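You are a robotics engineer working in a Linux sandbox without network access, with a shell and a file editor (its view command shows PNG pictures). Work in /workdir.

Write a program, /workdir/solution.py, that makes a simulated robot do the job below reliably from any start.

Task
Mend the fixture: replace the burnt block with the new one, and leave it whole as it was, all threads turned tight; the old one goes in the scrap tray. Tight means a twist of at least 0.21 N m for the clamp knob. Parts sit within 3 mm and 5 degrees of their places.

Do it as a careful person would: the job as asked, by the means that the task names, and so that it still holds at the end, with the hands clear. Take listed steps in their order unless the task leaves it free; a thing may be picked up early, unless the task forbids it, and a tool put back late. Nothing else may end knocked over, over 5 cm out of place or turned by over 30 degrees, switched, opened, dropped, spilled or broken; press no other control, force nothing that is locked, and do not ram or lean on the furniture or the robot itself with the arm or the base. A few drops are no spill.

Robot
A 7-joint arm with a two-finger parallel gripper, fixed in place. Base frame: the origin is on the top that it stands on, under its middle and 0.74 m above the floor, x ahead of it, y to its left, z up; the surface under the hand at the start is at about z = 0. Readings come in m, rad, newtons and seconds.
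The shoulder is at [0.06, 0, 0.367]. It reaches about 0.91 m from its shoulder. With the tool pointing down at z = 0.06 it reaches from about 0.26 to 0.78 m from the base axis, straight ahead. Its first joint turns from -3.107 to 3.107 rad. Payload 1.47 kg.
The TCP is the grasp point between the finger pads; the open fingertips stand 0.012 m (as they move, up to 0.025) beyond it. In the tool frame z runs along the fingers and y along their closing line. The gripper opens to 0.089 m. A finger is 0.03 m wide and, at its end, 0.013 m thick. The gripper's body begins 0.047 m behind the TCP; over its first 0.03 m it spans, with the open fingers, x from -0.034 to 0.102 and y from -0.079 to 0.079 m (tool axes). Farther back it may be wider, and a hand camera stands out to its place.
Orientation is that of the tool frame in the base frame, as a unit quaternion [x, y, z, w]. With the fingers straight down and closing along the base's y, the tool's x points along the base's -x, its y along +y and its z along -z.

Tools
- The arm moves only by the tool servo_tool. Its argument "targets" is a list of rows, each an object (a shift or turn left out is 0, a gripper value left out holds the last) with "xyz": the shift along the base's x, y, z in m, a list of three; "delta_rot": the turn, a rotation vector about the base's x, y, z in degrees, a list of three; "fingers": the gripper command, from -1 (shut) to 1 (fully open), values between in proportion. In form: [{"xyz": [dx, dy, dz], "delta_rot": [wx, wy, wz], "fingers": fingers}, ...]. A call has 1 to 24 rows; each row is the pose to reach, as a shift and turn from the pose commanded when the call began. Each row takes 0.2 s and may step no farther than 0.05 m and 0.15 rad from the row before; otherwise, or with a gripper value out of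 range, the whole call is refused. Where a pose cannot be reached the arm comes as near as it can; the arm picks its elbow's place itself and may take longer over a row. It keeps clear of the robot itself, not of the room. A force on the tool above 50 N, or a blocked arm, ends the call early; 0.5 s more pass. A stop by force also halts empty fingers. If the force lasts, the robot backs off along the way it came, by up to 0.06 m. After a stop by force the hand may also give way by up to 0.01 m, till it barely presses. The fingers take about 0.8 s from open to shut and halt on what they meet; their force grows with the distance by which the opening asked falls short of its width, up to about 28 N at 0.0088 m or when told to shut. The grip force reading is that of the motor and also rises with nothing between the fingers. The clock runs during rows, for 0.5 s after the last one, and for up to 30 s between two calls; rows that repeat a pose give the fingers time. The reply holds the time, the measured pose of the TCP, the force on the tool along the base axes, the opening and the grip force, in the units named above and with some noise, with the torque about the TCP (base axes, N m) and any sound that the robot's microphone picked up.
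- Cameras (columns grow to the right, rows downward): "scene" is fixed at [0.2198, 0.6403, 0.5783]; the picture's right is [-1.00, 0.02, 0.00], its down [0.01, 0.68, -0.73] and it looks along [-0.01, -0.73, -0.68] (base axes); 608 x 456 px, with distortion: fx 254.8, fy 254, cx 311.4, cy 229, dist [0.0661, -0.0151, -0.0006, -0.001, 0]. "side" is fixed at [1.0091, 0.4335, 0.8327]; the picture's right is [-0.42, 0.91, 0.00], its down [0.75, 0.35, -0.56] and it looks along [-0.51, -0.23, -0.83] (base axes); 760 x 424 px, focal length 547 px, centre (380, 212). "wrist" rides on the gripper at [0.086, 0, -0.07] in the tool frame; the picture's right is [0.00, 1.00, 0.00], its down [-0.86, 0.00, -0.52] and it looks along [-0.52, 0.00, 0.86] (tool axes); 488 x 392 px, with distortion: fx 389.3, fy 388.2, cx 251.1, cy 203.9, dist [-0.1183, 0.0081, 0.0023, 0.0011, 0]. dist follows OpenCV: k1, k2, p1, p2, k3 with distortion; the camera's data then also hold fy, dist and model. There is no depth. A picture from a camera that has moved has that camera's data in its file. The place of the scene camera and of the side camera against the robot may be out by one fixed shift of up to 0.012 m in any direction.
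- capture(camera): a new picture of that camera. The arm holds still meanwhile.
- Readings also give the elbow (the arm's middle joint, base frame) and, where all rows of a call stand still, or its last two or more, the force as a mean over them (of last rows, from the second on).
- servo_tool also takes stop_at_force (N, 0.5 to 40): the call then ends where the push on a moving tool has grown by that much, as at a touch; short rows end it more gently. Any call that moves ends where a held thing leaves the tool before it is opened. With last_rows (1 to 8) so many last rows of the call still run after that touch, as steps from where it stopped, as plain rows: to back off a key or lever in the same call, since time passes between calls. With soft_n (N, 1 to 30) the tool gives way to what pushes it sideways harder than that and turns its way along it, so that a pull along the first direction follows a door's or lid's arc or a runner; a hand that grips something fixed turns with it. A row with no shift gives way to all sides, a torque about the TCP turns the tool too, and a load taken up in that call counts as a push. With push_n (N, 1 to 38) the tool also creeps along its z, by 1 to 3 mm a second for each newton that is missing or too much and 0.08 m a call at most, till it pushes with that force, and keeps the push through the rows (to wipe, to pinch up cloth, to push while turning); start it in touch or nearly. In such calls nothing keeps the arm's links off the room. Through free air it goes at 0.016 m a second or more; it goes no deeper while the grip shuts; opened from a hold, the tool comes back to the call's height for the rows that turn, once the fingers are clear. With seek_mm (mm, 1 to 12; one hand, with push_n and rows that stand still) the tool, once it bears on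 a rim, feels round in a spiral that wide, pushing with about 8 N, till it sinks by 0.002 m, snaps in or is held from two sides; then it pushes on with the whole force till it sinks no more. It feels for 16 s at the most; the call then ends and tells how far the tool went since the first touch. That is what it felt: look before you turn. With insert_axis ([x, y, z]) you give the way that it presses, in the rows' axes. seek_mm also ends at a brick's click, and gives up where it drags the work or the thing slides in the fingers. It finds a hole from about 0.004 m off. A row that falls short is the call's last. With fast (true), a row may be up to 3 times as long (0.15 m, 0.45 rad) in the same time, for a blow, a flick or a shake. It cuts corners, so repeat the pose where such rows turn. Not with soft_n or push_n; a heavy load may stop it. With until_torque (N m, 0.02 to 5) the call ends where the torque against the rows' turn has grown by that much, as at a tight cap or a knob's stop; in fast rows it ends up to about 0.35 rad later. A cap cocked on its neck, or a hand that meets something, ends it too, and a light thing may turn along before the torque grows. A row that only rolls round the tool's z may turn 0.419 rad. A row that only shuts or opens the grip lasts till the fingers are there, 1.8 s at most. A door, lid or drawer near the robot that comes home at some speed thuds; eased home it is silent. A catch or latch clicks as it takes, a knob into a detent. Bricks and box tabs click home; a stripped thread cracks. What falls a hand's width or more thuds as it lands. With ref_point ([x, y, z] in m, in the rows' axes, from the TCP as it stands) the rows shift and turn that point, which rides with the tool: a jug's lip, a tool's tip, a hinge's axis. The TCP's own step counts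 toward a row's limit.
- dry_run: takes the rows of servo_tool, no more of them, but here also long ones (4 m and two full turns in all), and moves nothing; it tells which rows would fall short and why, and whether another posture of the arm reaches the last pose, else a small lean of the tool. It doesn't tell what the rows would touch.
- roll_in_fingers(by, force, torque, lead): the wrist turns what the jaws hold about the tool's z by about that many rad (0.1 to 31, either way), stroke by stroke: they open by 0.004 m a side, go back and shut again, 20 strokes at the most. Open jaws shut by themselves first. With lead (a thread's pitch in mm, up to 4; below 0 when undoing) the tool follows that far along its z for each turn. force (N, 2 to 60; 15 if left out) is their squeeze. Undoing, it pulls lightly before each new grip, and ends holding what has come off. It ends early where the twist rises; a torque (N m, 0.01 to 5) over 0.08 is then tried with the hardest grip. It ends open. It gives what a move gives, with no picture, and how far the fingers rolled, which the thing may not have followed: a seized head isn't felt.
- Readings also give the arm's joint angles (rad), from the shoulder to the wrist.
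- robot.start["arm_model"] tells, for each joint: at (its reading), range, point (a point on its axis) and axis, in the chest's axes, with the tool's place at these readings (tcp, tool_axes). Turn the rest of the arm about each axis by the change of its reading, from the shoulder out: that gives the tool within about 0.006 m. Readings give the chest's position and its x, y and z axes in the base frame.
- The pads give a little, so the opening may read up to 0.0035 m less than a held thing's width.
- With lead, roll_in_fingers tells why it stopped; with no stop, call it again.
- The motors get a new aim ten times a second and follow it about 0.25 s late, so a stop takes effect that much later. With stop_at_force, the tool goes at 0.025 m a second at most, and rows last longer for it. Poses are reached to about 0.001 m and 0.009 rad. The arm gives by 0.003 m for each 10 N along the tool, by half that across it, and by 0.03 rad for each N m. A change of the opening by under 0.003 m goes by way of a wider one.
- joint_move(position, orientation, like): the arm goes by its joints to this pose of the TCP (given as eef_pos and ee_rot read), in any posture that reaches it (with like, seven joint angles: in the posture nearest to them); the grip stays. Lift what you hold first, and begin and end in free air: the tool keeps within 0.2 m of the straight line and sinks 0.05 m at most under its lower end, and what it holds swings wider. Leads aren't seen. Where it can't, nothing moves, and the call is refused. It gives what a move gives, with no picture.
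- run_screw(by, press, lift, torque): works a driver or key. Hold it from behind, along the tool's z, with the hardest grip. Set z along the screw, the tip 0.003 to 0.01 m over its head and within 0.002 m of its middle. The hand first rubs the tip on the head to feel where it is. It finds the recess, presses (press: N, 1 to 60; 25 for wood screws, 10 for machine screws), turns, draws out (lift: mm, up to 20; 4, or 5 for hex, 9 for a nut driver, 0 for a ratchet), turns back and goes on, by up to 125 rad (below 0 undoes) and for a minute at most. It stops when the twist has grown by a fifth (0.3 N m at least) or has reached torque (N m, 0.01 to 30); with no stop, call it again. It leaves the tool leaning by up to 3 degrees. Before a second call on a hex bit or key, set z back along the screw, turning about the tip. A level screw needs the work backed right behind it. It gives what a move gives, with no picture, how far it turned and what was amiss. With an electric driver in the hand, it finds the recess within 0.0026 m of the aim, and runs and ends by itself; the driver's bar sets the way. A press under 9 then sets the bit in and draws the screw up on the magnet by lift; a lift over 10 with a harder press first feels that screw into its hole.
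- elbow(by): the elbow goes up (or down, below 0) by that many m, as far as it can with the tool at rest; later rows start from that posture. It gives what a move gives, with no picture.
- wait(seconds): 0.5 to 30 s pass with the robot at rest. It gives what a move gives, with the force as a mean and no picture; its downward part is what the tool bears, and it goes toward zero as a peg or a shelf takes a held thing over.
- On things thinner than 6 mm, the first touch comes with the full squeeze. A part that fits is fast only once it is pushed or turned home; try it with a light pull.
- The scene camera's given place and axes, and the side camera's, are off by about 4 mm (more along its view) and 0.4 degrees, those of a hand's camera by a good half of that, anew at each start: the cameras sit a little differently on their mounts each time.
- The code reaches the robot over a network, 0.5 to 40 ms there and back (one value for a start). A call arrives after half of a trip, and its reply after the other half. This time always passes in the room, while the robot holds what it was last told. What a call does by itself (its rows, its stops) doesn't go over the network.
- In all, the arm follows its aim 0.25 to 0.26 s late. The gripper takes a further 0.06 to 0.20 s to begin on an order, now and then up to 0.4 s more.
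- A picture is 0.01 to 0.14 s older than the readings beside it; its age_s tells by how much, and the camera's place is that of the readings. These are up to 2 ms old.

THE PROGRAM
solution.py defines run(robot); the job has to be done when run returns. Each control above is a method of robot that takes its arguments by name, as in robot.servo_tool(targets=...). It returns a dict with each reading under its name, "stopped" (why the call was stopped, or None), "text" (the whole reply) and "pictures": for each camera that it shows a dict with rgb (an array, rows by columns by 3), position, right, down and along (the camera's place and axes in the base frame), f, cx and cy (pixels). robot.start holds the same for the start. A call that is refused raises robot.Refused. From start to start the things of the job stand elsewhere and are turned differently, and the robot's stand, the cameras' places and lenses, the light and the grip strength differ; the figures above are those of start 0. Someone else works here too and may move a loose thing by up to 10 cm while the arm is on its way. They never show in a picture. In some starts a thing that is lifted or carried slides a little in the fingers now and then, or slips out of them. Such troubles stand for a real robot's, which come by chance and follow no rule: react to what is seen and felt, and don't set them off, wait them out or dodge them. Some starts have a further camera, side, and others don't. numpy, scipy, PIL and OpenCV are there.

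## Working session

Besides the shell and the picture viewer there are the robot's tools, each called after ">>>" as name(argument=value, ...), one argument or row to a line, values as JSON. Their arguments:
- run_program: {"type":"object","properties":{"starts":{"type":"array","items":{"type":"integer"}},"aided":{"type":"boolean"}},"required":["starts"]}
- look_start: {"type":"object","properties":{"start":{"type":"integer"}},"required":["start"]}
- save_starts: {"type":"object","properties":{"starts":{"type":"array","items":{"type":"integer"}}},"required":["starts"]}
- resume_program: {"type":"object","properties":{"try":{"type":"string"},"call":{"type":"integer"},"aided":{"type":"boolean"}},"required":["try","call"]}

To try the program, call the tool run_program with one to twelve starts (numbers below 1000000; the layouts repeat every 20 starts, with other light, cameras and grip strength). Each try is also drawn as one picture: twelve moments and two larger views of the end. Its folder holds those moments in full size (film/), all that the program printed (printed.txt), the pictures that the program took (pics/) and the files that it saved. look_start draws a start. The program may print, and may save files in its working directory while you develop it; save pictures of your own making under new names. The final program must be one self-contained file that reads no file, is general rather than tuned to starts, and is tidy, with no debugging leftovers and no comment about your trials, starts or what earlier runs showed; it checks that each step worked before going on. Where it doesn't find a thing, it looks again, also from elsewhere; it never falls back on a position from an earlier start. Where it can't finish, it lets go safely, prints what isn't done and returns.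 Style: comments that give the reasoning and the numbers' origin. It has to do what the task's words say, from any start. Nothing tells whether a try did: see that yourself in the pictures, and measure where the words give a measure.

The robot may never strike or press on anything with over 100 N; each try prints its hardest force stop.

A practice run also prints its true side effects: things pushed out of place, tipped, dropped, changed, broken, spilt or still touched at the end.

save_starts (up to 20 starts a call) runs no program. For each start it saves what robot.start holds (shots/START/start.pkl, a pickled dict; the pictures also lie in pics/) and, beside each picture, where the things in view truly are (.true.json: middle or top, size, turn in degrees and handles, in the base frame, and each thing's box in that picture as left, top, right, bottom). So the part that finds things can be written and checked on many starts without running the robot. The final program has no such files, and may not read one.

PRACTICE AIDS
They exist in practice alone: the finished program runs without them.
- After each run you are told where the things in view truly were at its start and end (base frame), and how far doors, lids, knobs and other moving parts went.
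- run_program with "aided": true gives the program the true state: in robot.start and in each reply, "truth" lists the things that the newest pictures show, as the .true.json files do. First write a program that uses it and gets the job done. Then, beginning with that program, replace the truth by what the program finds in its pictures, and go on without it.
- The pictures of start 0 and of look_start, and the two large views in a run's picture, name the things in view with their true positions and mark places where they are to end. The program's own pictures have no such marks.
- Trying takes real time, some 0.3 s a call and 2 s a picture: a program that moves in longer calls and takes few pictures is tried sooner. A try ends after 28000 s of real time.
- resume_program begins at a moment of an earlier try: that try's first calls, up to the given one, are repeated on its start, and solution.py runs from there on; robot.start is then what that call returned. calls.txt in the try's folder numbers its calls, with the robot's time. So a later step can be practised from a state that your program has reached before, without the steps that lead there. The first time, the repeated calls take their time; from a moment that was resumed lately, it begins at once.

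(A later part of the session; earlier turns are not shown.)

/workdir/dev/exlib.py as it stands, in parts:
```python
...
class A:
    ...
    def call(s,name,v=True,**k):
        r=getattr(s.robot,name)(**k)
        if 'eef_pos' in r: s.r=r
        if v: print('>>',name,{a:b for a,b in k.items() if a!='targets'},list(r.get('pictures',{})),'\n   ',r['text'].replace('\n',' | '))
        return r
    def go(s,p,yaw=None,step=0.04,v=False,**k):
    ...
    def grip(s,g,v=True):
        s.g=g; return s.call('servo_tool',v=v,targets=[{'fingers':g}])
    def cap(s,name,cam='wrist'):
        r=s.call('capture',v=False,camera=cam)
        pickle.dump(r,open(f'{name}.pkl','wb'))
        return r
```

View /workdir/runs/002_start0/film.png

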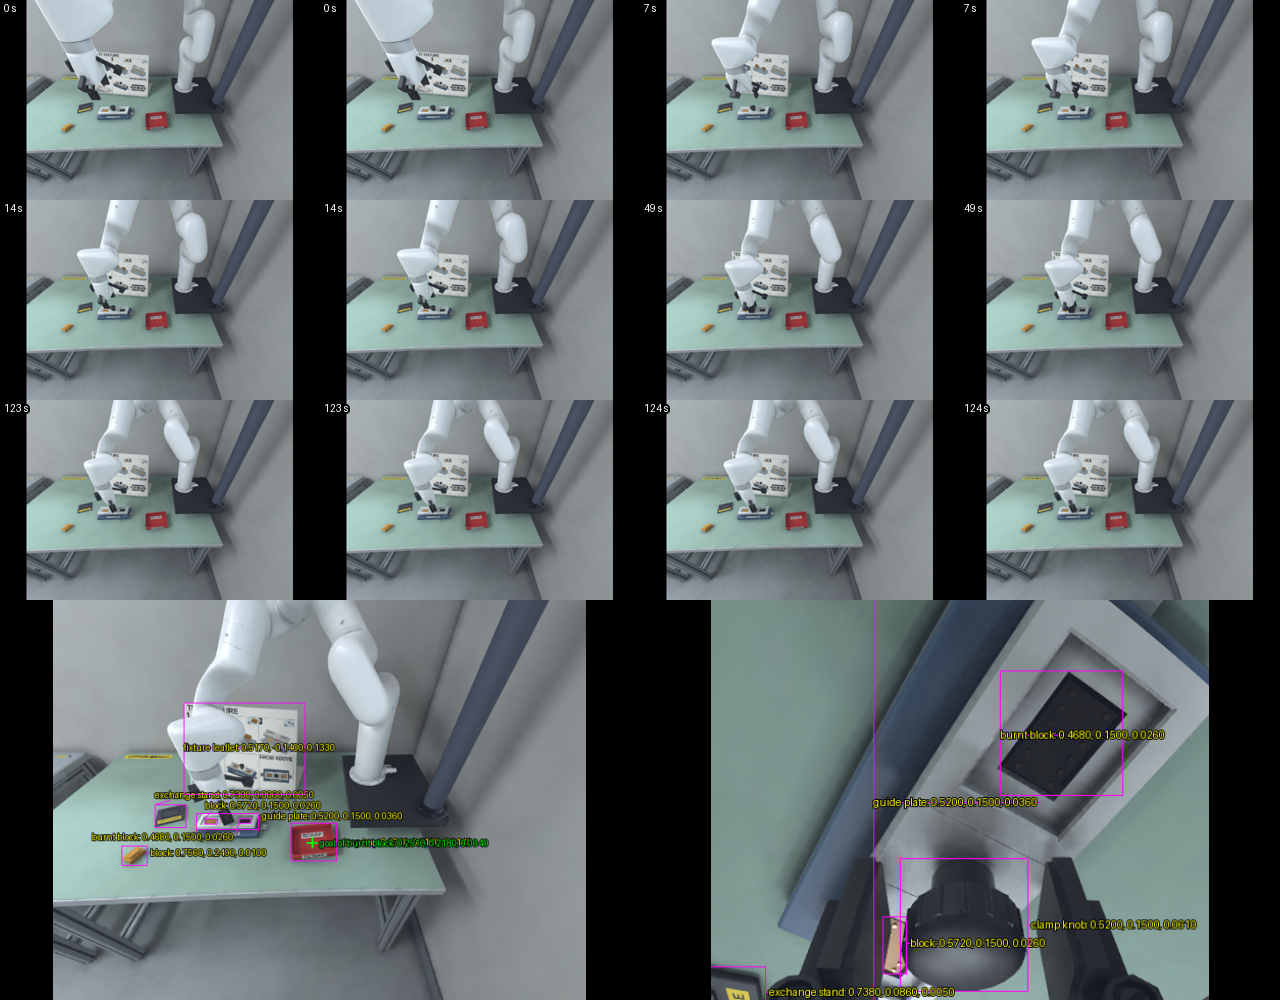

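```bash
cd /workdir; cat > dev/mont.py <<'EOF'
import sys
from PIL import Image, ImageDraw
def mont(files,out='/tmp/a.png',cols=2,scale=2):
    ims=[Image.open(f).convert('RGB') for f in files]
    w=int(max(i.width for i in ims)*scale);h=int(max(i.height for i in ims)*scale)
    W=Image.new('RGB',(w*cols,h*((len(ims)+cols-1)//cols)))
    for k,(i,f) in enumerate(zip(ims,files)):
        i=i.resize((int(i.width*scale),int(i.height*scale)),Image.BICUBIC); ImageDraw.Draw(i).text((3,3),f[-34:],fill=(255,255,0)); W.paste(i,(k%cols*w,k//cols*h))
    W.save(out)
if __name__=='__main__': mont(sys.argv[3:],cols=int(sys.argv[1]),scale=float(sys.argv[2]))
EOF
cd runs/002_start0/pics; python3 /workdir/dev/mont.py 2 1.7 005_wrist.png 008_wrist.png 010_wrist.png 012_wrist.png
```

```text
(no output)
```

View /tmp/a.png

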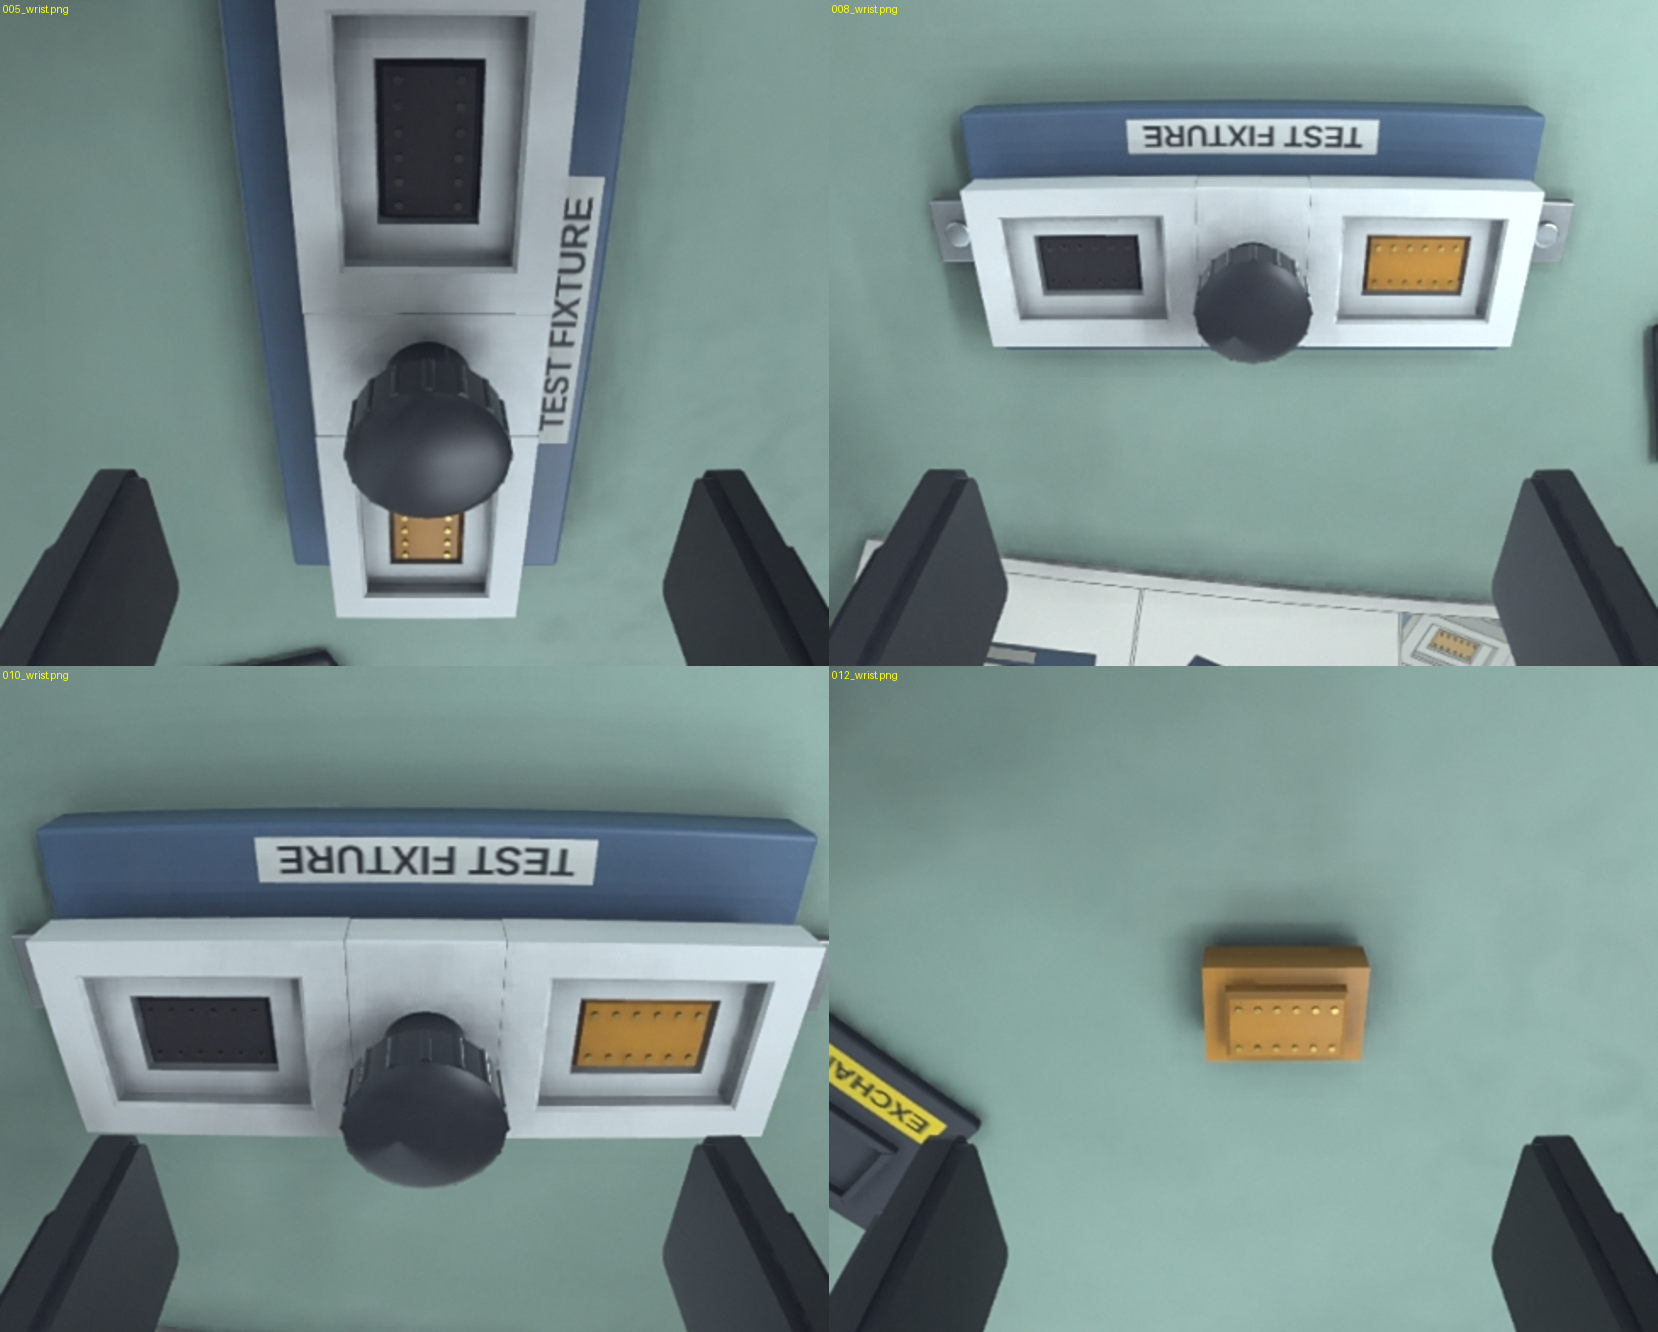

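```bash
cd /workdir; cat dev/exlib.py > solution.py; cat >> solution.py <<'EOF'
def run(robot):
    a=A(robot)
    a.g=0.05
    if 'eef_pos' not in a.r: a.call('wait',seconds=0.5)
    c=np.array([0.52,0.15,0])
    for i in range(4):
        r=a.call('roll_in_fingers',by=-31,lead=-1.1)
        print([t for t in a.cap(f'k{i}')['truth'] if t['name']=='clamp knob'])
        if r['width']<0.036: break
    a.g=-1
    a.go(a.p+[0,0,0.02],v=True,step=0.005); r=a.cap('l0'); print(r['truth'])
    a.go(c+[0,0,0.14],-90); a.cap('l1')
    a.go(c+[0,0.11,0.14],-90)
    a.go(c+[0,0.11,0.035],-90)
    a.go(c+[0,0.11,0.015],-90,v=True,stop_at_force=4)
    a.grip(0.3)
    a.go(c+[0,0.11,0.12],-90); print(a.cap('l2')['truth'])
    a.go(c+[0,0,0.10],-90); a.cap('l3')
    a.go(c+[0,0,0.10],0); a.grip(0.8); a.cap('l4')
    a.go(c+[0,0,0.045],0);a.go(c+[0,0,0.045],0); a.cap('p0')
    a.grip(-1); a.cap('p1')
    a.go(c+[0,0,0.08],0,step=0.005,v=True); print(a.cap('p2')['truth']); a.cap('p2s','side')
    a.go(c+[0,-0.1,0.08],0)
    a.go(c+[0,-0.1,0.03],0)
    a.go(c+[0,-0.1,0.01],0,v=True,stop_at_force=4)
    a.grip(0.8)
    a.go(c+[0,-0.1,0.14],0); print(a.cap('p3')['truth'])
    a.go(c+[0,0,0.10],0); a.cap('q0')
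    a.go(c+[0,0,0.10],-90); a.cap('q1')
    a.go(c+[-0.052,0,0.10],0); a.grip(0.2)
    a.go(c+[-0.052,0,0.04],0);a.go(c+[-0.052,0,0.04],0); a.cap('q2')
    a.grip(-1); a.cap('q3')
    a.go(c+[-0.052,0,0.10],0,v=True,step=0.01); print(a.cap('q4')['truth'])
    a.go([0.251,0.218,0.10],0,v=True); a.cap('q5')
    a.go([0.251,0.218,0.03],0); a.go([0.251,0.218,0.01],0,v=True,stop_at_force=4)
    a.grip(0.2); a.go([0.251,0.218,0.12],0); print(a.cap('q6')['truth']); a.grip(1)
    a.go(c+[-0.052,0,0.08],0); a.cap('r0')
    a.go(c+[-0.03,0,0.08],-90); a.cap('r1')
    a.go(c+[0,0,0.14],-90); a.cap('r2')
EOF
```

```text
(no output)
```

>>> resume_program(
  try="runs/002_start0",
  call=25,
  aided=true,
)

```text
start 0: the program ran to its end; ended at 261 s after 60 calls; force stops 3, the hardest at 71 N; side effects: none; picture: runs/003_start0/film.png
truly, at the start (base frame, m): block middle [0.572, 0.15, 0.026], turned -180.0 degrees; block middle [0.756, 0.249, 0.01], turned -113.0 degrees; guide plate middle [0.52, 0.15, 0.036], turned -180.0 degrees; clamp knob middle [0.52, 0.15, 0.057], turned -180.0 degrees; burnt block middle [0.468, 0.15, 0.026], turned -180.0 degrees; scrap top [0.251, 0.218, 0.004], turned -174.0 degrees; scrap tray middle [0.251, 0.218, 0.014], turned -174.0 degrees; exchange stand middle [0.738, 0.086, 0.005], turned -160.0 degrees
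truly, at the end (base frame, m): block middle [0.572, 0.15, 0.026], turned -180.0 degrees; block middle [0.756, 0.249, 0.01], turned -113.0 degrees; guide plate middle [0.52, 0.05, 0.006], turned 180.0 degrees; clamp knob middle [0.521, 0.261, 0.015], turned 88.0 degrees; burnt block middle [0.468, 0.15, 0.026], turned -180.0 degrees; scrap top [0.251, 0.218, 0.004], turned -174.0 degrees; exchange stand middle [0.738, 0.086, 0.005], turned -160.0 degrees; fixture leaflet middle [0.517, -0.14, 0.133], turned 171.0 degrees; scrap tray middle [0.251, 0.218, 0.014], turned -174.0 degrees
k: 252.3 | eef_pos: [0.4658, 0.1501, 0.0411] | ee_rot: [0.0, 1.0, -0.003, 0.028] | force: [-0.4, 0.4, 0.0] | mean force: [-0.16, 0.18, 0.18] | wrist_torque: [-0.03, 0.01, -0.03] | width: 0.0529 | grasp_force: 0.0 | joint angles: [-0.267, 0.607, 0.515, 2.32, -0.951, 0.372, -2.072] | elbow: [0.2627, -0.0289, 0.5813] | joints allow a turn about the tool's z of: [6.283, -1.222] | chest position: [-0.0, -0.0001, 0.3671] | chest axes: [[1.0, 0.0, 0.0], [0.0, 1.0, 0.0], [0.0, 0.0, 1.0]] | stops so far: 3, the hardest at 71 N
go [0.251 0.218 0.12 ] err [-1.4  1.3 -2.9] [-0.23  0.23 -0.34] [-1.0, 0.8, -0.4] 0.0529 254.3
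[{'name': 'block', 'centre': [0.572, 0.15, 0.026], 'size': [0.044, 0.03, 0.02], 'yaw': -180.0, 'tilt': 0, 'foot_top_z': [0.016, 0.036]}, {'name': 'block', 'centre': [0.756, 0.249, 0.01], 'size': [0.044, 0.03, 0.02], 'yaw': -113.0, 'tilt': 0, 'foot_top_z': [0.0, 0.02]}, {'name': 'guide plate', 'centre': [0.52, 0.05, 0.006], 'size': [0.174, 0.054, 0.012], 'yaw': 180.0, 'tilt': 0, 'foot_top_z': [0.0, 0.012]}, {'name': 'clamp knob', 'centre': [0.521, 0.261, 0.015], 'size': [0.032, 0.032, 0.03], 'yaw': 88.0, 'tilt': 0, 'foot_top_z': [0.0, 0.03]}, {'name': 'burnt block', 'centre': [0.468, 0.15, 0.026], 'size': [0.044, 0.03, 0.02], 'yaw': -180.0, 'tilt': 0, 'foot_top_z': [0.016, 0.036]}, {'name': 'scrap', 'top': [0.251, 0.218, 0.004], 'size': [0.124, 0.104], 'yaw': -174.0}, {'name': 'scrap tray', 'centre': [0.251, 0.218, 0.014], 'size': [0.13, 0.11, 0.028], 'yaw': -174.0, 'tilt': 0, 'foot_top_z': [0.0, 0.028]}, {'name': 'fixture leaflet', 'centre': [0.517, -0.14, 0.133], 'size': [0.42, 0.193, 0.265], 'yaw': 171.0, 'tilt': 0, 'foot_top_z': [0.0, 0.265]}]
>> servo_tool {} [] 
    clock: 255.4 | eef_pos: [0.2496, 0.2195, 0.1172] | ee_rot: [0.002, 1.0, -0.002, -0.003] | force: [0.2, 0.1, 0.6] | mean force: [0.06, 0.0, 0.08] | wrist_torque: [0.0, 0.02, -0.03] | width: 0.089 | grasp_force: 0.2 | joint angles: [-1.157, 0.178, 1.897, 2.864, -0.471, 0.38, -1.95] | elbow: [0.1212, -0.0088, 0.6593] | joints allow a turn about the tool's z of: [5.236, -1.571] | chest position: [-0.0, -0.0001, 0.3671] | chest axes: [[1.0, 0.0, 0.0], [0.0, 1.0, 0.0], [0.0, 0.0, 1.0]] | stops so far: 3, the hardest at 71 N
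go [0.468 0.15  0.08 ] err [ 1.5 -1.   1.9] [0.11 0.   0.34] [0.1, 0.3, -0.3] 0.089 257.4
go [0.49 0.15 0.08] err [ 0.1 -1.   1.5] [-0.24  0.08 -0.16] [0.0, 0.2, 0.2] 0.089 260.3
go [0.52 0.15 0.14] err [-0.7 -1.7 -1. ] [-0.24  0.24 -0.16] [0.0, 0.2, -0.2] 0.089 261.2
```

```bash
cd /workdir/runs/003_start0; cat > /workdir/dev/pp.sh <<'EOF'
sed -E 's/\| chest position.*1\.0\]\]//; s/\| joint angles: [^|]*//; s/\| elbow: [^|]*//' $1 | grep -v "^\[{'name': 'block'" | cut -c1-600
EOF
sh /workdir/dev/pp.sh printed.txt; ls pics | grep png | tr '\n' ' '
```

```text
>> roll_in_fingers {'by': -31, 'lead': -1.1} [] 
    clock: 188.6 | eef_pos: [0.5194, 0.1498, 0.0761] | ee_rot: [-0.275, 0.961, -0.006, -0.004] | force: [1.1, 0.7, -0.1] | mean force: [-0.02, 0.12, -0.03] | wrist_torque: [0.01, 0.04, -0.04] | width: 0.0471 | grasp_force: 0.1 | fingers rolled: -15.533 | strokes: 6
[{'name': 'clamp knob', 'centre': [0.52, 0.15, 0.064], 'size': [0.032, 0.032, 0.03], 'yaw': 31.0, 'tilt': 0, 'foot_top_z': [0.049, 0.079]}]
>> roll_in_fingers {'by': -31, 'lead': -1.1} [] 
    clock: 205.6 | eef_pos: [0.5203, 0.1504, 0.0822] | ee_rot: [-0.276, 0.961, -0.006, -0.005] | force: [0.3, 0.3, 0.5] | wrist_torque: [-0.04, 0.02, 0.0] | width: 0.0317 | grasp_force: 27.4 | fingers rolled: -3.142 | strokes: 2 | stopped: it has come off its thread and is still held
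[{'name': 'clamp knob', 'centre': [0.52, 0.15, 0.069], 'size': [0.032, 0.032, 0.03], 'yaw': -149.0, 'tilt': 1, 'foot_top_z': [0.054, 0.085]}]
>> servo_tool {} [] 
    clock: 207.2 | eef_pos: [0.5202, 0.151, 0.1022] | ee_rot: [-0.277, 0.961, -0.006, -0.005] | force: [0.6, 0.4, -0.3] | wrist_torque: [0.01, -0.03, 0.04] | width: 0.0317 | grasp_force: 28.2 | joints allow a turn about the tool's z of: [6.283, -0.349] 
go [0.5203 0.1504 0.1022] err [-0.1  0.6  0. ] [0.   0.   0.11] [0.6, 0.4, -0.3] 0.0317 207.2
go [0.52 0.15 0.14] err [ 0.1 -0.4  0.3] [-0.16 -0.16  0.16] [-0.9, -0.2, 0.3] 0.0317 210.9
go [0.52 0.26 0.14] err [ 0.8  0.  -1.4] [ 0.08  0.08 -0.08] [0.2, 0.1, -0.1] 0.0317 212.1
go [0.52  0.26  0.035] err [0.2 0.8 2. ] [ 0.32  0.   -0.16] [0.5, 0.7, -1.1] 0.0317 213.4
>> servo_tool {'stop_at_force': 4} [] 
    clock: 214.6 | eef_pos: [0.5198, 0.2596, 0.0278] | ee_rot: [0.708, 0.706, -0.003, 0.001] | force: [-0.4, -1.2, 1.2] | wrist_torque: [-0.01, 0.03, -0.02] | width: 0.0317 | grasp_force: 28.0 | joints allow a turn about the tool's z of: [4.712, -2.618]  | stopped in row 1: the force on the tool changed by as much as was asked; the commanded pose now lies on the row's line, as far along as the tool got
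STOP stopped in row 1: the force on the tool changed by as much as was asked; the commanded pose now lies on the row's line, as far along as the tool got
go [0.52  0.26  0.015] err [-0.2 -0.4 12.8] [-0.32  0.16 -0.16] [-0.4, -1.2, 1.2] 0.0317 214.6
>> servo_tool {} [] 
    clock: 215.7 | eef_pos: [0.5208, 0.2604, 0.0275] | ee_rot: [0.708, 0.706, -0.003, 0.001] | force: [0.0, 0.4, 0.5] | mean force: [-0.03, -0.18, 0.24] | wrist_torque: [-0.02, 0.0, -0.01] | width: 0.0582 | grasp_force: 0.0 | joints allow a turn about the tool's z of: [4.712, -2.618] 
go [0.52 0.26 0.12] err [-1.9 -1.  -0.6] [ 0.32 -0.16  0.32] [-0.4, -0.2, 0.4] 0.0582 217.0
go [0.52 0.15 0.1 ] err [-1.1  2.4 -0.3] [ 0.08 -0.24 -0.32] [0.4, 0.0, -0.4] 0.0582 218.9
go [0.52 0.15 0.1 ] err [ 1.8 -2.4  0.5] [-0.11 -0.34  0.23] [-0.4, -0.2, 0.1] 0.0582 222.6
>> servo_tool {} [] 
    clock: 223.8 | eef_pos: [0.5218, 0.1476, 0.1005] | ee_rot: [-0.002, 1.0, -0.001, 0.003] | force: [-0.8, -0.5, -0.5] | mean force: [-0.24, -0.12, 0.23] | wrist_torque: [0.01, -0.01, -0.02] | width: 0.0802 | grasp_force: 0.1 | joints allow a turn about the tool's z of: [6.283, -0.873] 
go [0.52  0.15  0.045] err [ 0.8 -0.3  0.2] [-0.11  0.    0.23] [1.2, 0.6, 0.0] 0.0802 224.7
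go [0.52  0.15  0.045] err [-0.6  0.3 -0.4] [-0.11  0.   -0.34] [0.6, 0.0, -0.4] 0.0802 225.4
>> servo_tool {} [] 
    clock: 227.1 | eef_pos: [0.5195, 0.1504, 0.0447] | ee_rot: [0.003, 1.0, -0.001, 0.001] | force: [-0.9, -0.6, 0.1] | mean force: [-0.14, -0.13, -0.13] | wrist_torque: [0.0, -0.02, -0.02] | width: 0.0539 | grasp_force: 27.4 | joints allow a turn about the tool's z of: [6.283, -1.047] 
>> servo_tool {} [] 
    clock: 229.2 | eef_pos: [0.5196, 0.1503, 0.0804] | ee_rot: [-0.002, 1.0, 0.0, -0.004] | force: [0.4, 0.0, -0.7] | wrist_torque: [0.03, 0.01, -0.02] | width: 0.0539 | grasp_force: 27.7 | joints allow a turn about the tool's z of: [6.283, -0.873] 
go [0.52 0.15 0.08] err [-0.4  0.3  0.4] [0.   0.46 0.23] [0.4, 0.0, -0.7] 0.0539 229.2
go [0.52 0.05 0.08] err [-0.8  0.6 -0.1] [-0.11 -0.11 -0.11] [-0.2, 0.5, -1.3] 0.0539 230.6
go [0.52 0.05 0.03] err [ 0.8  0.3 -0.2] [-0.11 -0.11 -0.23] [0.0, 0.2, -0.1] 0.0539 231.5
>> servo_tool {'stop_at_force': 4} [] 
    clock: 232.8 | eef_pos: [0.5198, 0.0509, 0.0224] | ee_rot: [0.0, 1.0, 0.001, 0.001] | force: [-0.8, 0.0, 2.2] | wrist_torque: [-0.08, 0.02, -0.02] | width: 0.0539 | grasp_force: 27.7 | joints allow a turn about the tool's z of: [6.283, -0.873]  | stopped in row 1: the force on the tool changed by as much as was asked; the commanded pose now lies on the row's line, as far along as the tool got
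STOP stopped in row 1: the force on the tool changed by as much as was asked; the commanded pose now lies on the row's line, as far along as the tool got
go [0.52 0.05 0.01] err [-0.2  0.9 12.4] [ 0.11 -0.11  0.  ] [-0.8, 0.0, 2.2] 0.0539 232.8
>> servo_tool {} [] 
    clock: 233.9 | eef_pos: [0.5198, 0.0498, 0.0222] | ee_rot: [0.0, 1.0, 0.001, 0.001] | force: [-0.6, -0.4, -0.4] | mean force: [0.2, 0.14, -0.05] | wrist_torque: [-0.02, 0.02, -0.01] | width: 0.0801 | grasp_force: 0.1 | joints allow a turn about the tool's z of: [6.283, -0.873] 
go [0.52 0.05 0.14] err [-0.7 -0.2  0.6] [ 0.   -0.11  0.  ] [-0.2, 0.2, -0.3] 0.0801 235.2
go [0.52 0.15 0.1 ] err [ 1.4 -1.  -0.8] [-0.11  0.   -0.11] [0.3, 0.4, 0.1] 0.0801 236.3
go [0.52 0.15 0.1 ] err [-0.4  0.2  0.6] [ 0.16 -0.32 -0.  ] [1.0, 0.3, 0.0] 0.0801 239.3
go [0.468 0.15  0.1  ] err [0.3 1.1 0.7] [0.   0.11 0.23] [0.0, 0.0, 0.2] 0.0801 242.2
>> servo_tool {} [] 
    clock: 243.3 | eef_pos: [0.4684, 0.1508, 0.1005] | ee_rot: [-0.002, 1.0, -0.001, -0.001] | force: [-0.1, -0.1, 0.2] | mean force: [0.3, 0.0, 0.07] | wrist_torque: [0.05, -0.05, 0.03] | width: 0.0535 | grasp_force: 0.2 | joints allow a turn about the tool's z of: [6.283, -1.047] 
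go [0.468 0.15  0.04 ] err [-0.3  0.4 -0.6] [ 0.   -0.11  0.23] [-0.2, 0.2, -0.6] 0.0533 244.3
go [0.468 0.15  0.04 ] err [-0.7 -1.3  0.5] [-0.11 -0.11 -0.34] [-0.1, -0.5, -0.1] 0.0533 245.0
>> servo_tool {} [] 
    clock: 246.9 | eef_pos: [0.4679, 0.15, 0.0403] | ee_rot: [0.0, 1.0, 0.002, 0.002] | force: [1.4, 5.1, -0.1] | mean force: [0.01, 1.44, 0.36] | wrist_torque: [-0.77, -0.22, 0.15] | width: 0.04 | grasp_force: 27.8 | joints allow a turn about the tool's z of: [6.283, -1.047] 
>> servo_tool {} [] 
    clock: 248.0 | eef_pos: [0.4679, 0.15, 0.0406] | ee_rot: [0.0, 1.0, 0.003, 0.001] | force: [-1.3, 1.5, 0.7] | wrist_torque: [-0.22, -0.33, 0.17] | width: 0.04 | grasp_force: 27.9 | joints allow a turn about the tool's z of: [6.283, -1.047]  | stops so far: 1, the hardest at 71 N | stopped in row 3: the force on the tool passed its limit at 71 N (the readings are from after the stop); the commanded pose is now the measured one
STOP stopped in row 3: the force on the tool passed its limit at 71 N (the readings are from after the stop); the commanded pose is now the measured one
go [0.468 0.15  0.1  ] err [ -0.1   0.  -59.4] [ 0.34 -0.11  0.  ] [-1.3, 1.5, 0.7] 0.04 248.0
>> servo_tool {} [] 
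    clock: 248.9 | eef_pos: [0.4669, 0.15, 0.0409] | ee_rot: [0.0, 1.0, 0.0, 0.014] | force: [-1.2, -1.9, 1.6] | wrist_torque: [0.98, -0.02, 0.11] | width: 0.04 | grasp_force: 27.7 | joints allow a turn about the tool's z of: [6.283, -1.047]  | stops so far: 2, the hardest at 71 N | stopped in row 2: the force on the tool passed its limit at 51 N (the readings are from after the stop); the commanded pose is now the measured one
STOP stopped in row 2: the force on the tool passed its limit at 51 N (the readings are from after the stop); the commanded pose is now the measured one
go [0.251 0.218 0.1  ] err [215.9 -68.  -59.1] [ 0.  -1.6  0. ] [-1.2, -1.9, 1.6] 0.04 248.9
STOP stopped in row 2: the force on the tool passed its limit at 50 N (the readings are from after the stop); the commanded pose is now the measured one
go [0.251 0.218 0.03 ] err [214.9 -67.9  11.1] [-0.34 -3.09  0.  ] [-0.1, -0.3, -0.2] 0.04 249.9
>> servo_tool {'stop_at_force': 4} [] 
    clock: 250.8 | eef_pos: [0.4658, 0.1501, 0.0411] | ee_rot: [0.0, 1.0, -0.003, 0.028] | force: [-0.2, 0.1, -0.4] | wrist_torque: [0.74, -0.02, 0.44] | width: 0.04 | grasp_force: 28.0 | joints allow a turn about the tool's z of: [6.283, -1.222]  | stops so far: 3, the hardest at 71 N | stopped in row 1: the force on the tool changed by as much as was asked; the commanded pose now lies on the row's line, as far along as the tool got
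STOP stopped in row 1: the force on the tool changed by as much as was asked; the commanded pose now lies on the row's line, as far along as the tool got
go [0.251 0.218 0.01 ] err [214.8 -67.9  31.1] [-0.34 -3.21  0.  ] [-0.2, 0.1, -0.4] 0.04 250.8
>> servo_tool {} [] 
    clock: 252.3 | eef_pos: [0.4658, 0.1501, 0.0411] | ee_rot: [0.0, 1.0, -0.003, 0.028] | force: [-0.4, 0.4, 0.0] | mean force: [-0.16, 0.18, 0.18] | wrist_torque: [-0.03, 0.01, -0.03] | width: 0.0529 | grasp_force: 0.0 | joints allow a turn about the tool's z of: [6.283, -1.222]  | stops so far: 3, the hardest at 71 N
go [0.251 0.218 0.12 ] err [-1.4  1.3 -2.9] [-0.23  0.23 -0.34] [-1.0, 0.8, -0.4] 0.0529 254.3
>> servo_tool {} [] 
    clock: 255.4 | eef_pos: [0.2496, 0.2195, 0.1172] | ee_rot: [0.002, 1.0, -0.002, -0.003] | force: [0.2, 0.1, 0.6] | mean force: [0.06, 0.0, 0.08] | wrist_torque: [0.0, 0.02, -0.03] | width: 0.089 | grasp_force: 0.2 | joints allow a turn about the tool's z of: [5.236, -1.571]  | stops so far: 3, the hardest at 71 N
go [0.468 0.15  0.08 ] err [ 1.5 -1.   1.9] [0.11 0.   0.34] [0.1, 0.3, -0.3] 0.089 257.4
go [0.49 0.15 0.08] err [ 0.1 -1.   1.5] [-0.24  0.08 -0.16] [0.0, 0.2, 0.2] 0.089 260.3
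go [0.52 0.15 0.14] err [-0.7 -1.7 -1. ] [-0.24  0.24 -0.16] [0.0, 0.2, -0.2] 0.089 261.2
034_wrist.png 037_wrist.png 039_wrist.png 041_wrist.png 048_wrist.png 050_wrist.png 053_wrist.png 056_wrist.png 058_wrist.png 061_wrist.png 062_side.png 068_wrist.png 070_wrist.png 072_wrist.png 078_wrist.png 080_wrist.png 082_wrist.png 084_wrist.png 089_wrist.png 093_wrist.png 095_wrist.png 097_wrist.png 
```

```bash
cd /workdir/runs/003_start0/pics; python3 /workdir/dev/mont.py 3 1.3 039_wrist.png 050_wrist.png 058_wrist.png 061_wrist.png 070_wrist.png 072_wrist.png 080_wrist.png 093_wrist.png 095_wrist.png
```

```text
(no output)
```

View /tmp/a.png

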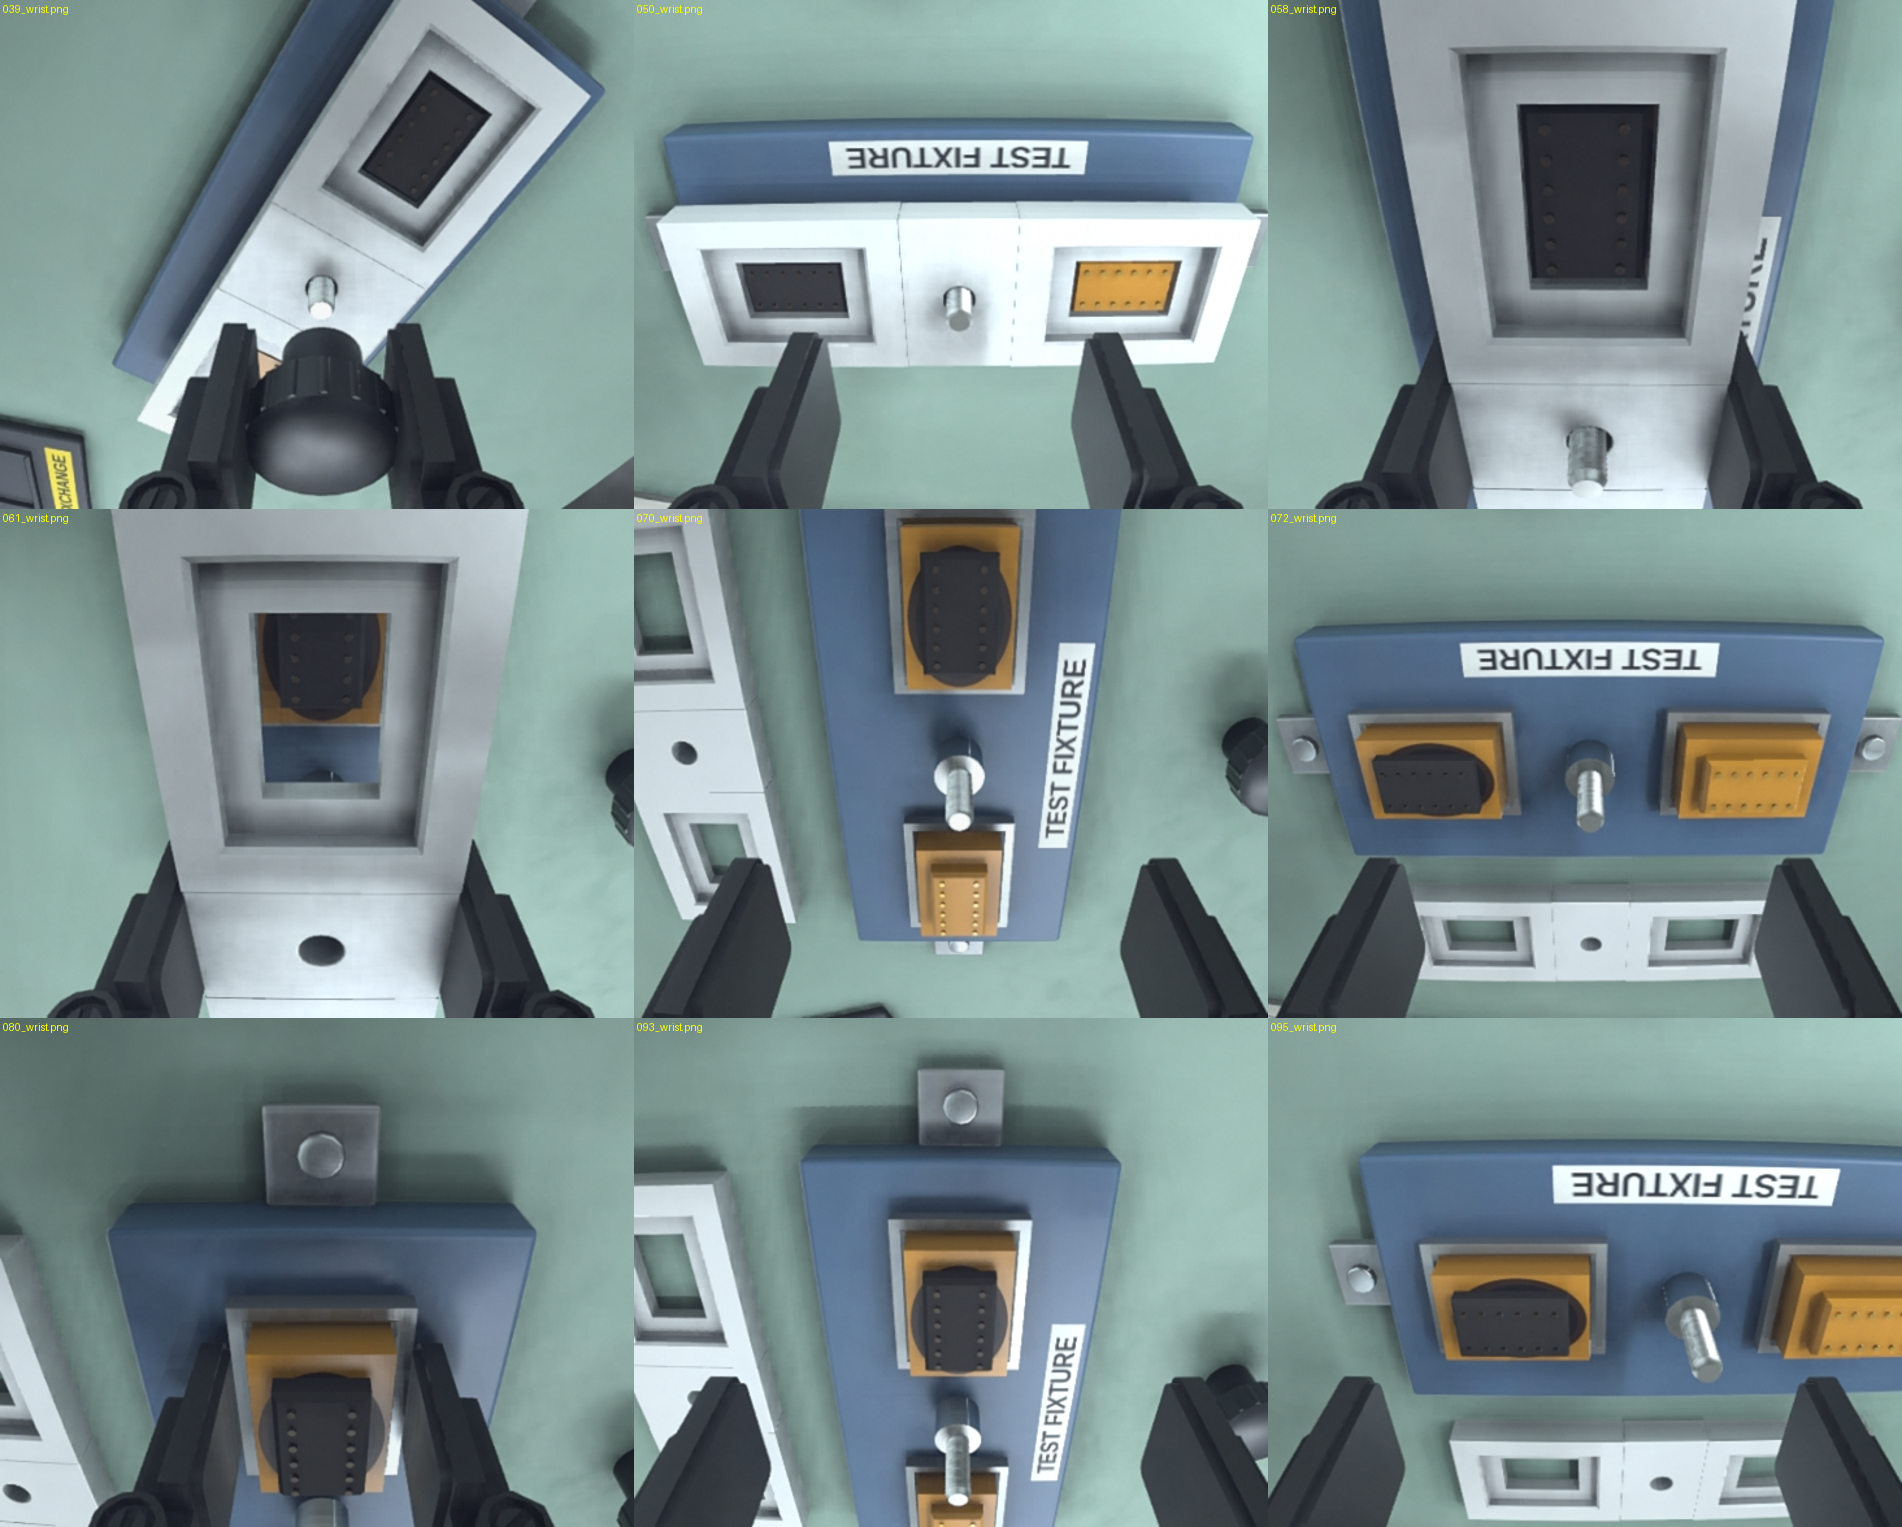

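```bash
cd /workdir; cat > dev/v.py <<'EOF'
import json, numpy as np, cv2
from PIL import Image
def load(path):
    d=json.load(open(path[:-4]+'.json')); d['rgb']=np.array(Image.open(path).convert('RGB'))
    return d
def proj(d,P):
    R=np.array([d['right'],d['down'],d['along']]); q=(P-np.array(d['position']))@R.T
    x=q[...,0]/q[...,2];y=q[...,1]/q[...,2]
    k1,k2,p1,p2,k3=d.get('dist',[0]*5); r=x*x+y*y; f=1+k1*r+k2*r*r+k3*r**3
    return np.stack([d['f']*(x*f+2*p1*x*y+p2*(r+2*x*x))+d['cx'],d.get('fy',d['f'])*(y*f+p1*(r+2*y*y)+2*p2*x*y)+d['cy']],-1)
def top(d,c,hx,hy,z,res=0.00015,grid=0.01):
    X,Y=np.meshgrid(np.arange(-hx,hx,res),np.arange(hy,-hy,-res))
    uv=proj(d,np.stack([X+c[0],Y+c[1],X*0+z],-1)).astype('f')
    im=cv2.remap(d['rgb'],uv[...,0],uv[...,1],cv2.INTER_CUBIC)
    for g in np.arange(-30,31)*grid:
        if abs(g)<hx: x=int((g+hx)/res); im[::4,x]=(255,0,0); cv2.putText(im,f'{g*1000:.0f}',(x,10),0,0.35,(255,255,0))
        if abs(g)<hy: y=int((hy-g)/res); im[y,::4]=(255,0,0); cv2.putText(im,f'{g*1000:.0f}',(0,y),0,0.35,(255,255,0))
    return im
EOF
cd dev; python3 -c "
from v import *
import pickle
a=top(load('../runs/003_start0/pics/097_wrist.png'),(0.52,0.15),0.125,0.06,0.016,0.0002)
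b=top(load('../runs/002_start0/pics/008_wrist.png'),(0.52,0.15),0.125,0.04,0.042,0.0002)
Image.fromarray(np.vstack([a,b])).save('/tmp/a.png')
for i in range(20):
    s=pickle.load(open(f'../shots/{i}/start.pkl','rb')); print(s['chest position'],s['joint angles'],s['pictures']['wrist']['cx'],s['pictures']['wrist']['dist'][0])
"
```

```text
[-0.0, -0.0001, 0.3671] [0.316, 0.077, 0.295, 2.037, -0.026, 1.031, -2.519] 251.1 -0.1183
[0.0001, 0.0001, 0.367] [1.014, -0.143, 0.101, 2.091, 0.016, 1.194, -2.033] 251.1 -0.1183
[0.0001, -0.0, 0.3671] [0.997, -0.012, 0.103, 2.033, 0.002, 1.122, -2.042] 251.1 -0.1183
[-0.0001, 0.0, 0.367] [0.735, 0.033, 0.103, 2.011, -0.003, 1.098, -2.302] 251.1 -0.1183
[0.0, -0.0001, 0.3669] [1.859, -0.026, 0.098, 2.005, 0.003, 1.161, -1.187] 251.1 -0.1183
[0.0001, -0.0, 0.3669] [-0.904, -0.572, 0.099, 2.466, 0.058, 1.244, 2.302] 251.1 -0.1183
[0.0, -0.0001, 0.3669] [-1.772, -0.885, 1.164, 2.183, 0.798, 1.457, 2.227] 251.1 -0.1183
[-0.0001, -0.0, 0.3669] [-0.88, -0.393, 0.185, 2.443, 0.08, 1.087, 2.396] 251.1 -0.1183
[0.0001, 0.0001, 0.367] [-1.379, -0.251, 0.065, 2.299, 0.019, 1.094, 1.817] 251.1 -0.1183
[0.0, -0.0001, 0.3669] [0.771, -0.496, 0.113, 2.567, 0.061, 1.066, -2.3] 251.1 -0.1183
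[-0.0001, -0.0002, 0.3669] [1.271, -0.457, 0.105, 2.374, 0.049, 1.223, -1.794] 251.1 -0.1183
[-0.0001, -0.0002, 0.3669] [1.206, 0.22, 0.129, 1.972, -0.035, 0.951, -1.791] 251.1 -0.1183
[-0.0001, -0.0001, 0.3669] [0.091, 0.12, 0.41, 2.108, -0.061, 0.922, -2.608] 251.1 -0.1183
[-0.0001, -0.0001, 0.3669] [0.892, -0.412, 0.12, 2.351, 0.052, 1.201, -2.157] 251.1 -0.1183
[0.0001, -0.0001, 0.3668] [-1.702, 0.239, -0.106, 1.908, 0.03, 0.997, 1.319] 251.1 -0.1183
[-0.0, 0.0001, 0.3669] [0.354, -0.031, 0.101, 2.023, 0.003, 1.15, -2.688] 251.1 -0.1183
[0.0, -0.0, 0.367] [-1.475, -0.229, 0.075, 2.337, 0.019, 1.031, 1.731] 251.1 -0.1183
[0.0, -0.0001, 0.367] [-1.604, -0.176, 0.077, 2.407, 0.017, 0.911, 1.602] 251.1 -0.1183
[0.0, -0.0001, 0.3669] [1.468, 1.073, -1.95, 2.215, 0.955, 1.545, 2.304] 251.1 -0.1183
[0.0, 0.0, 0.3671] [1.501, 1.066, -1.998, 2.166, 0.923, 1.6, 2.353] 251.1 -0.1183
```

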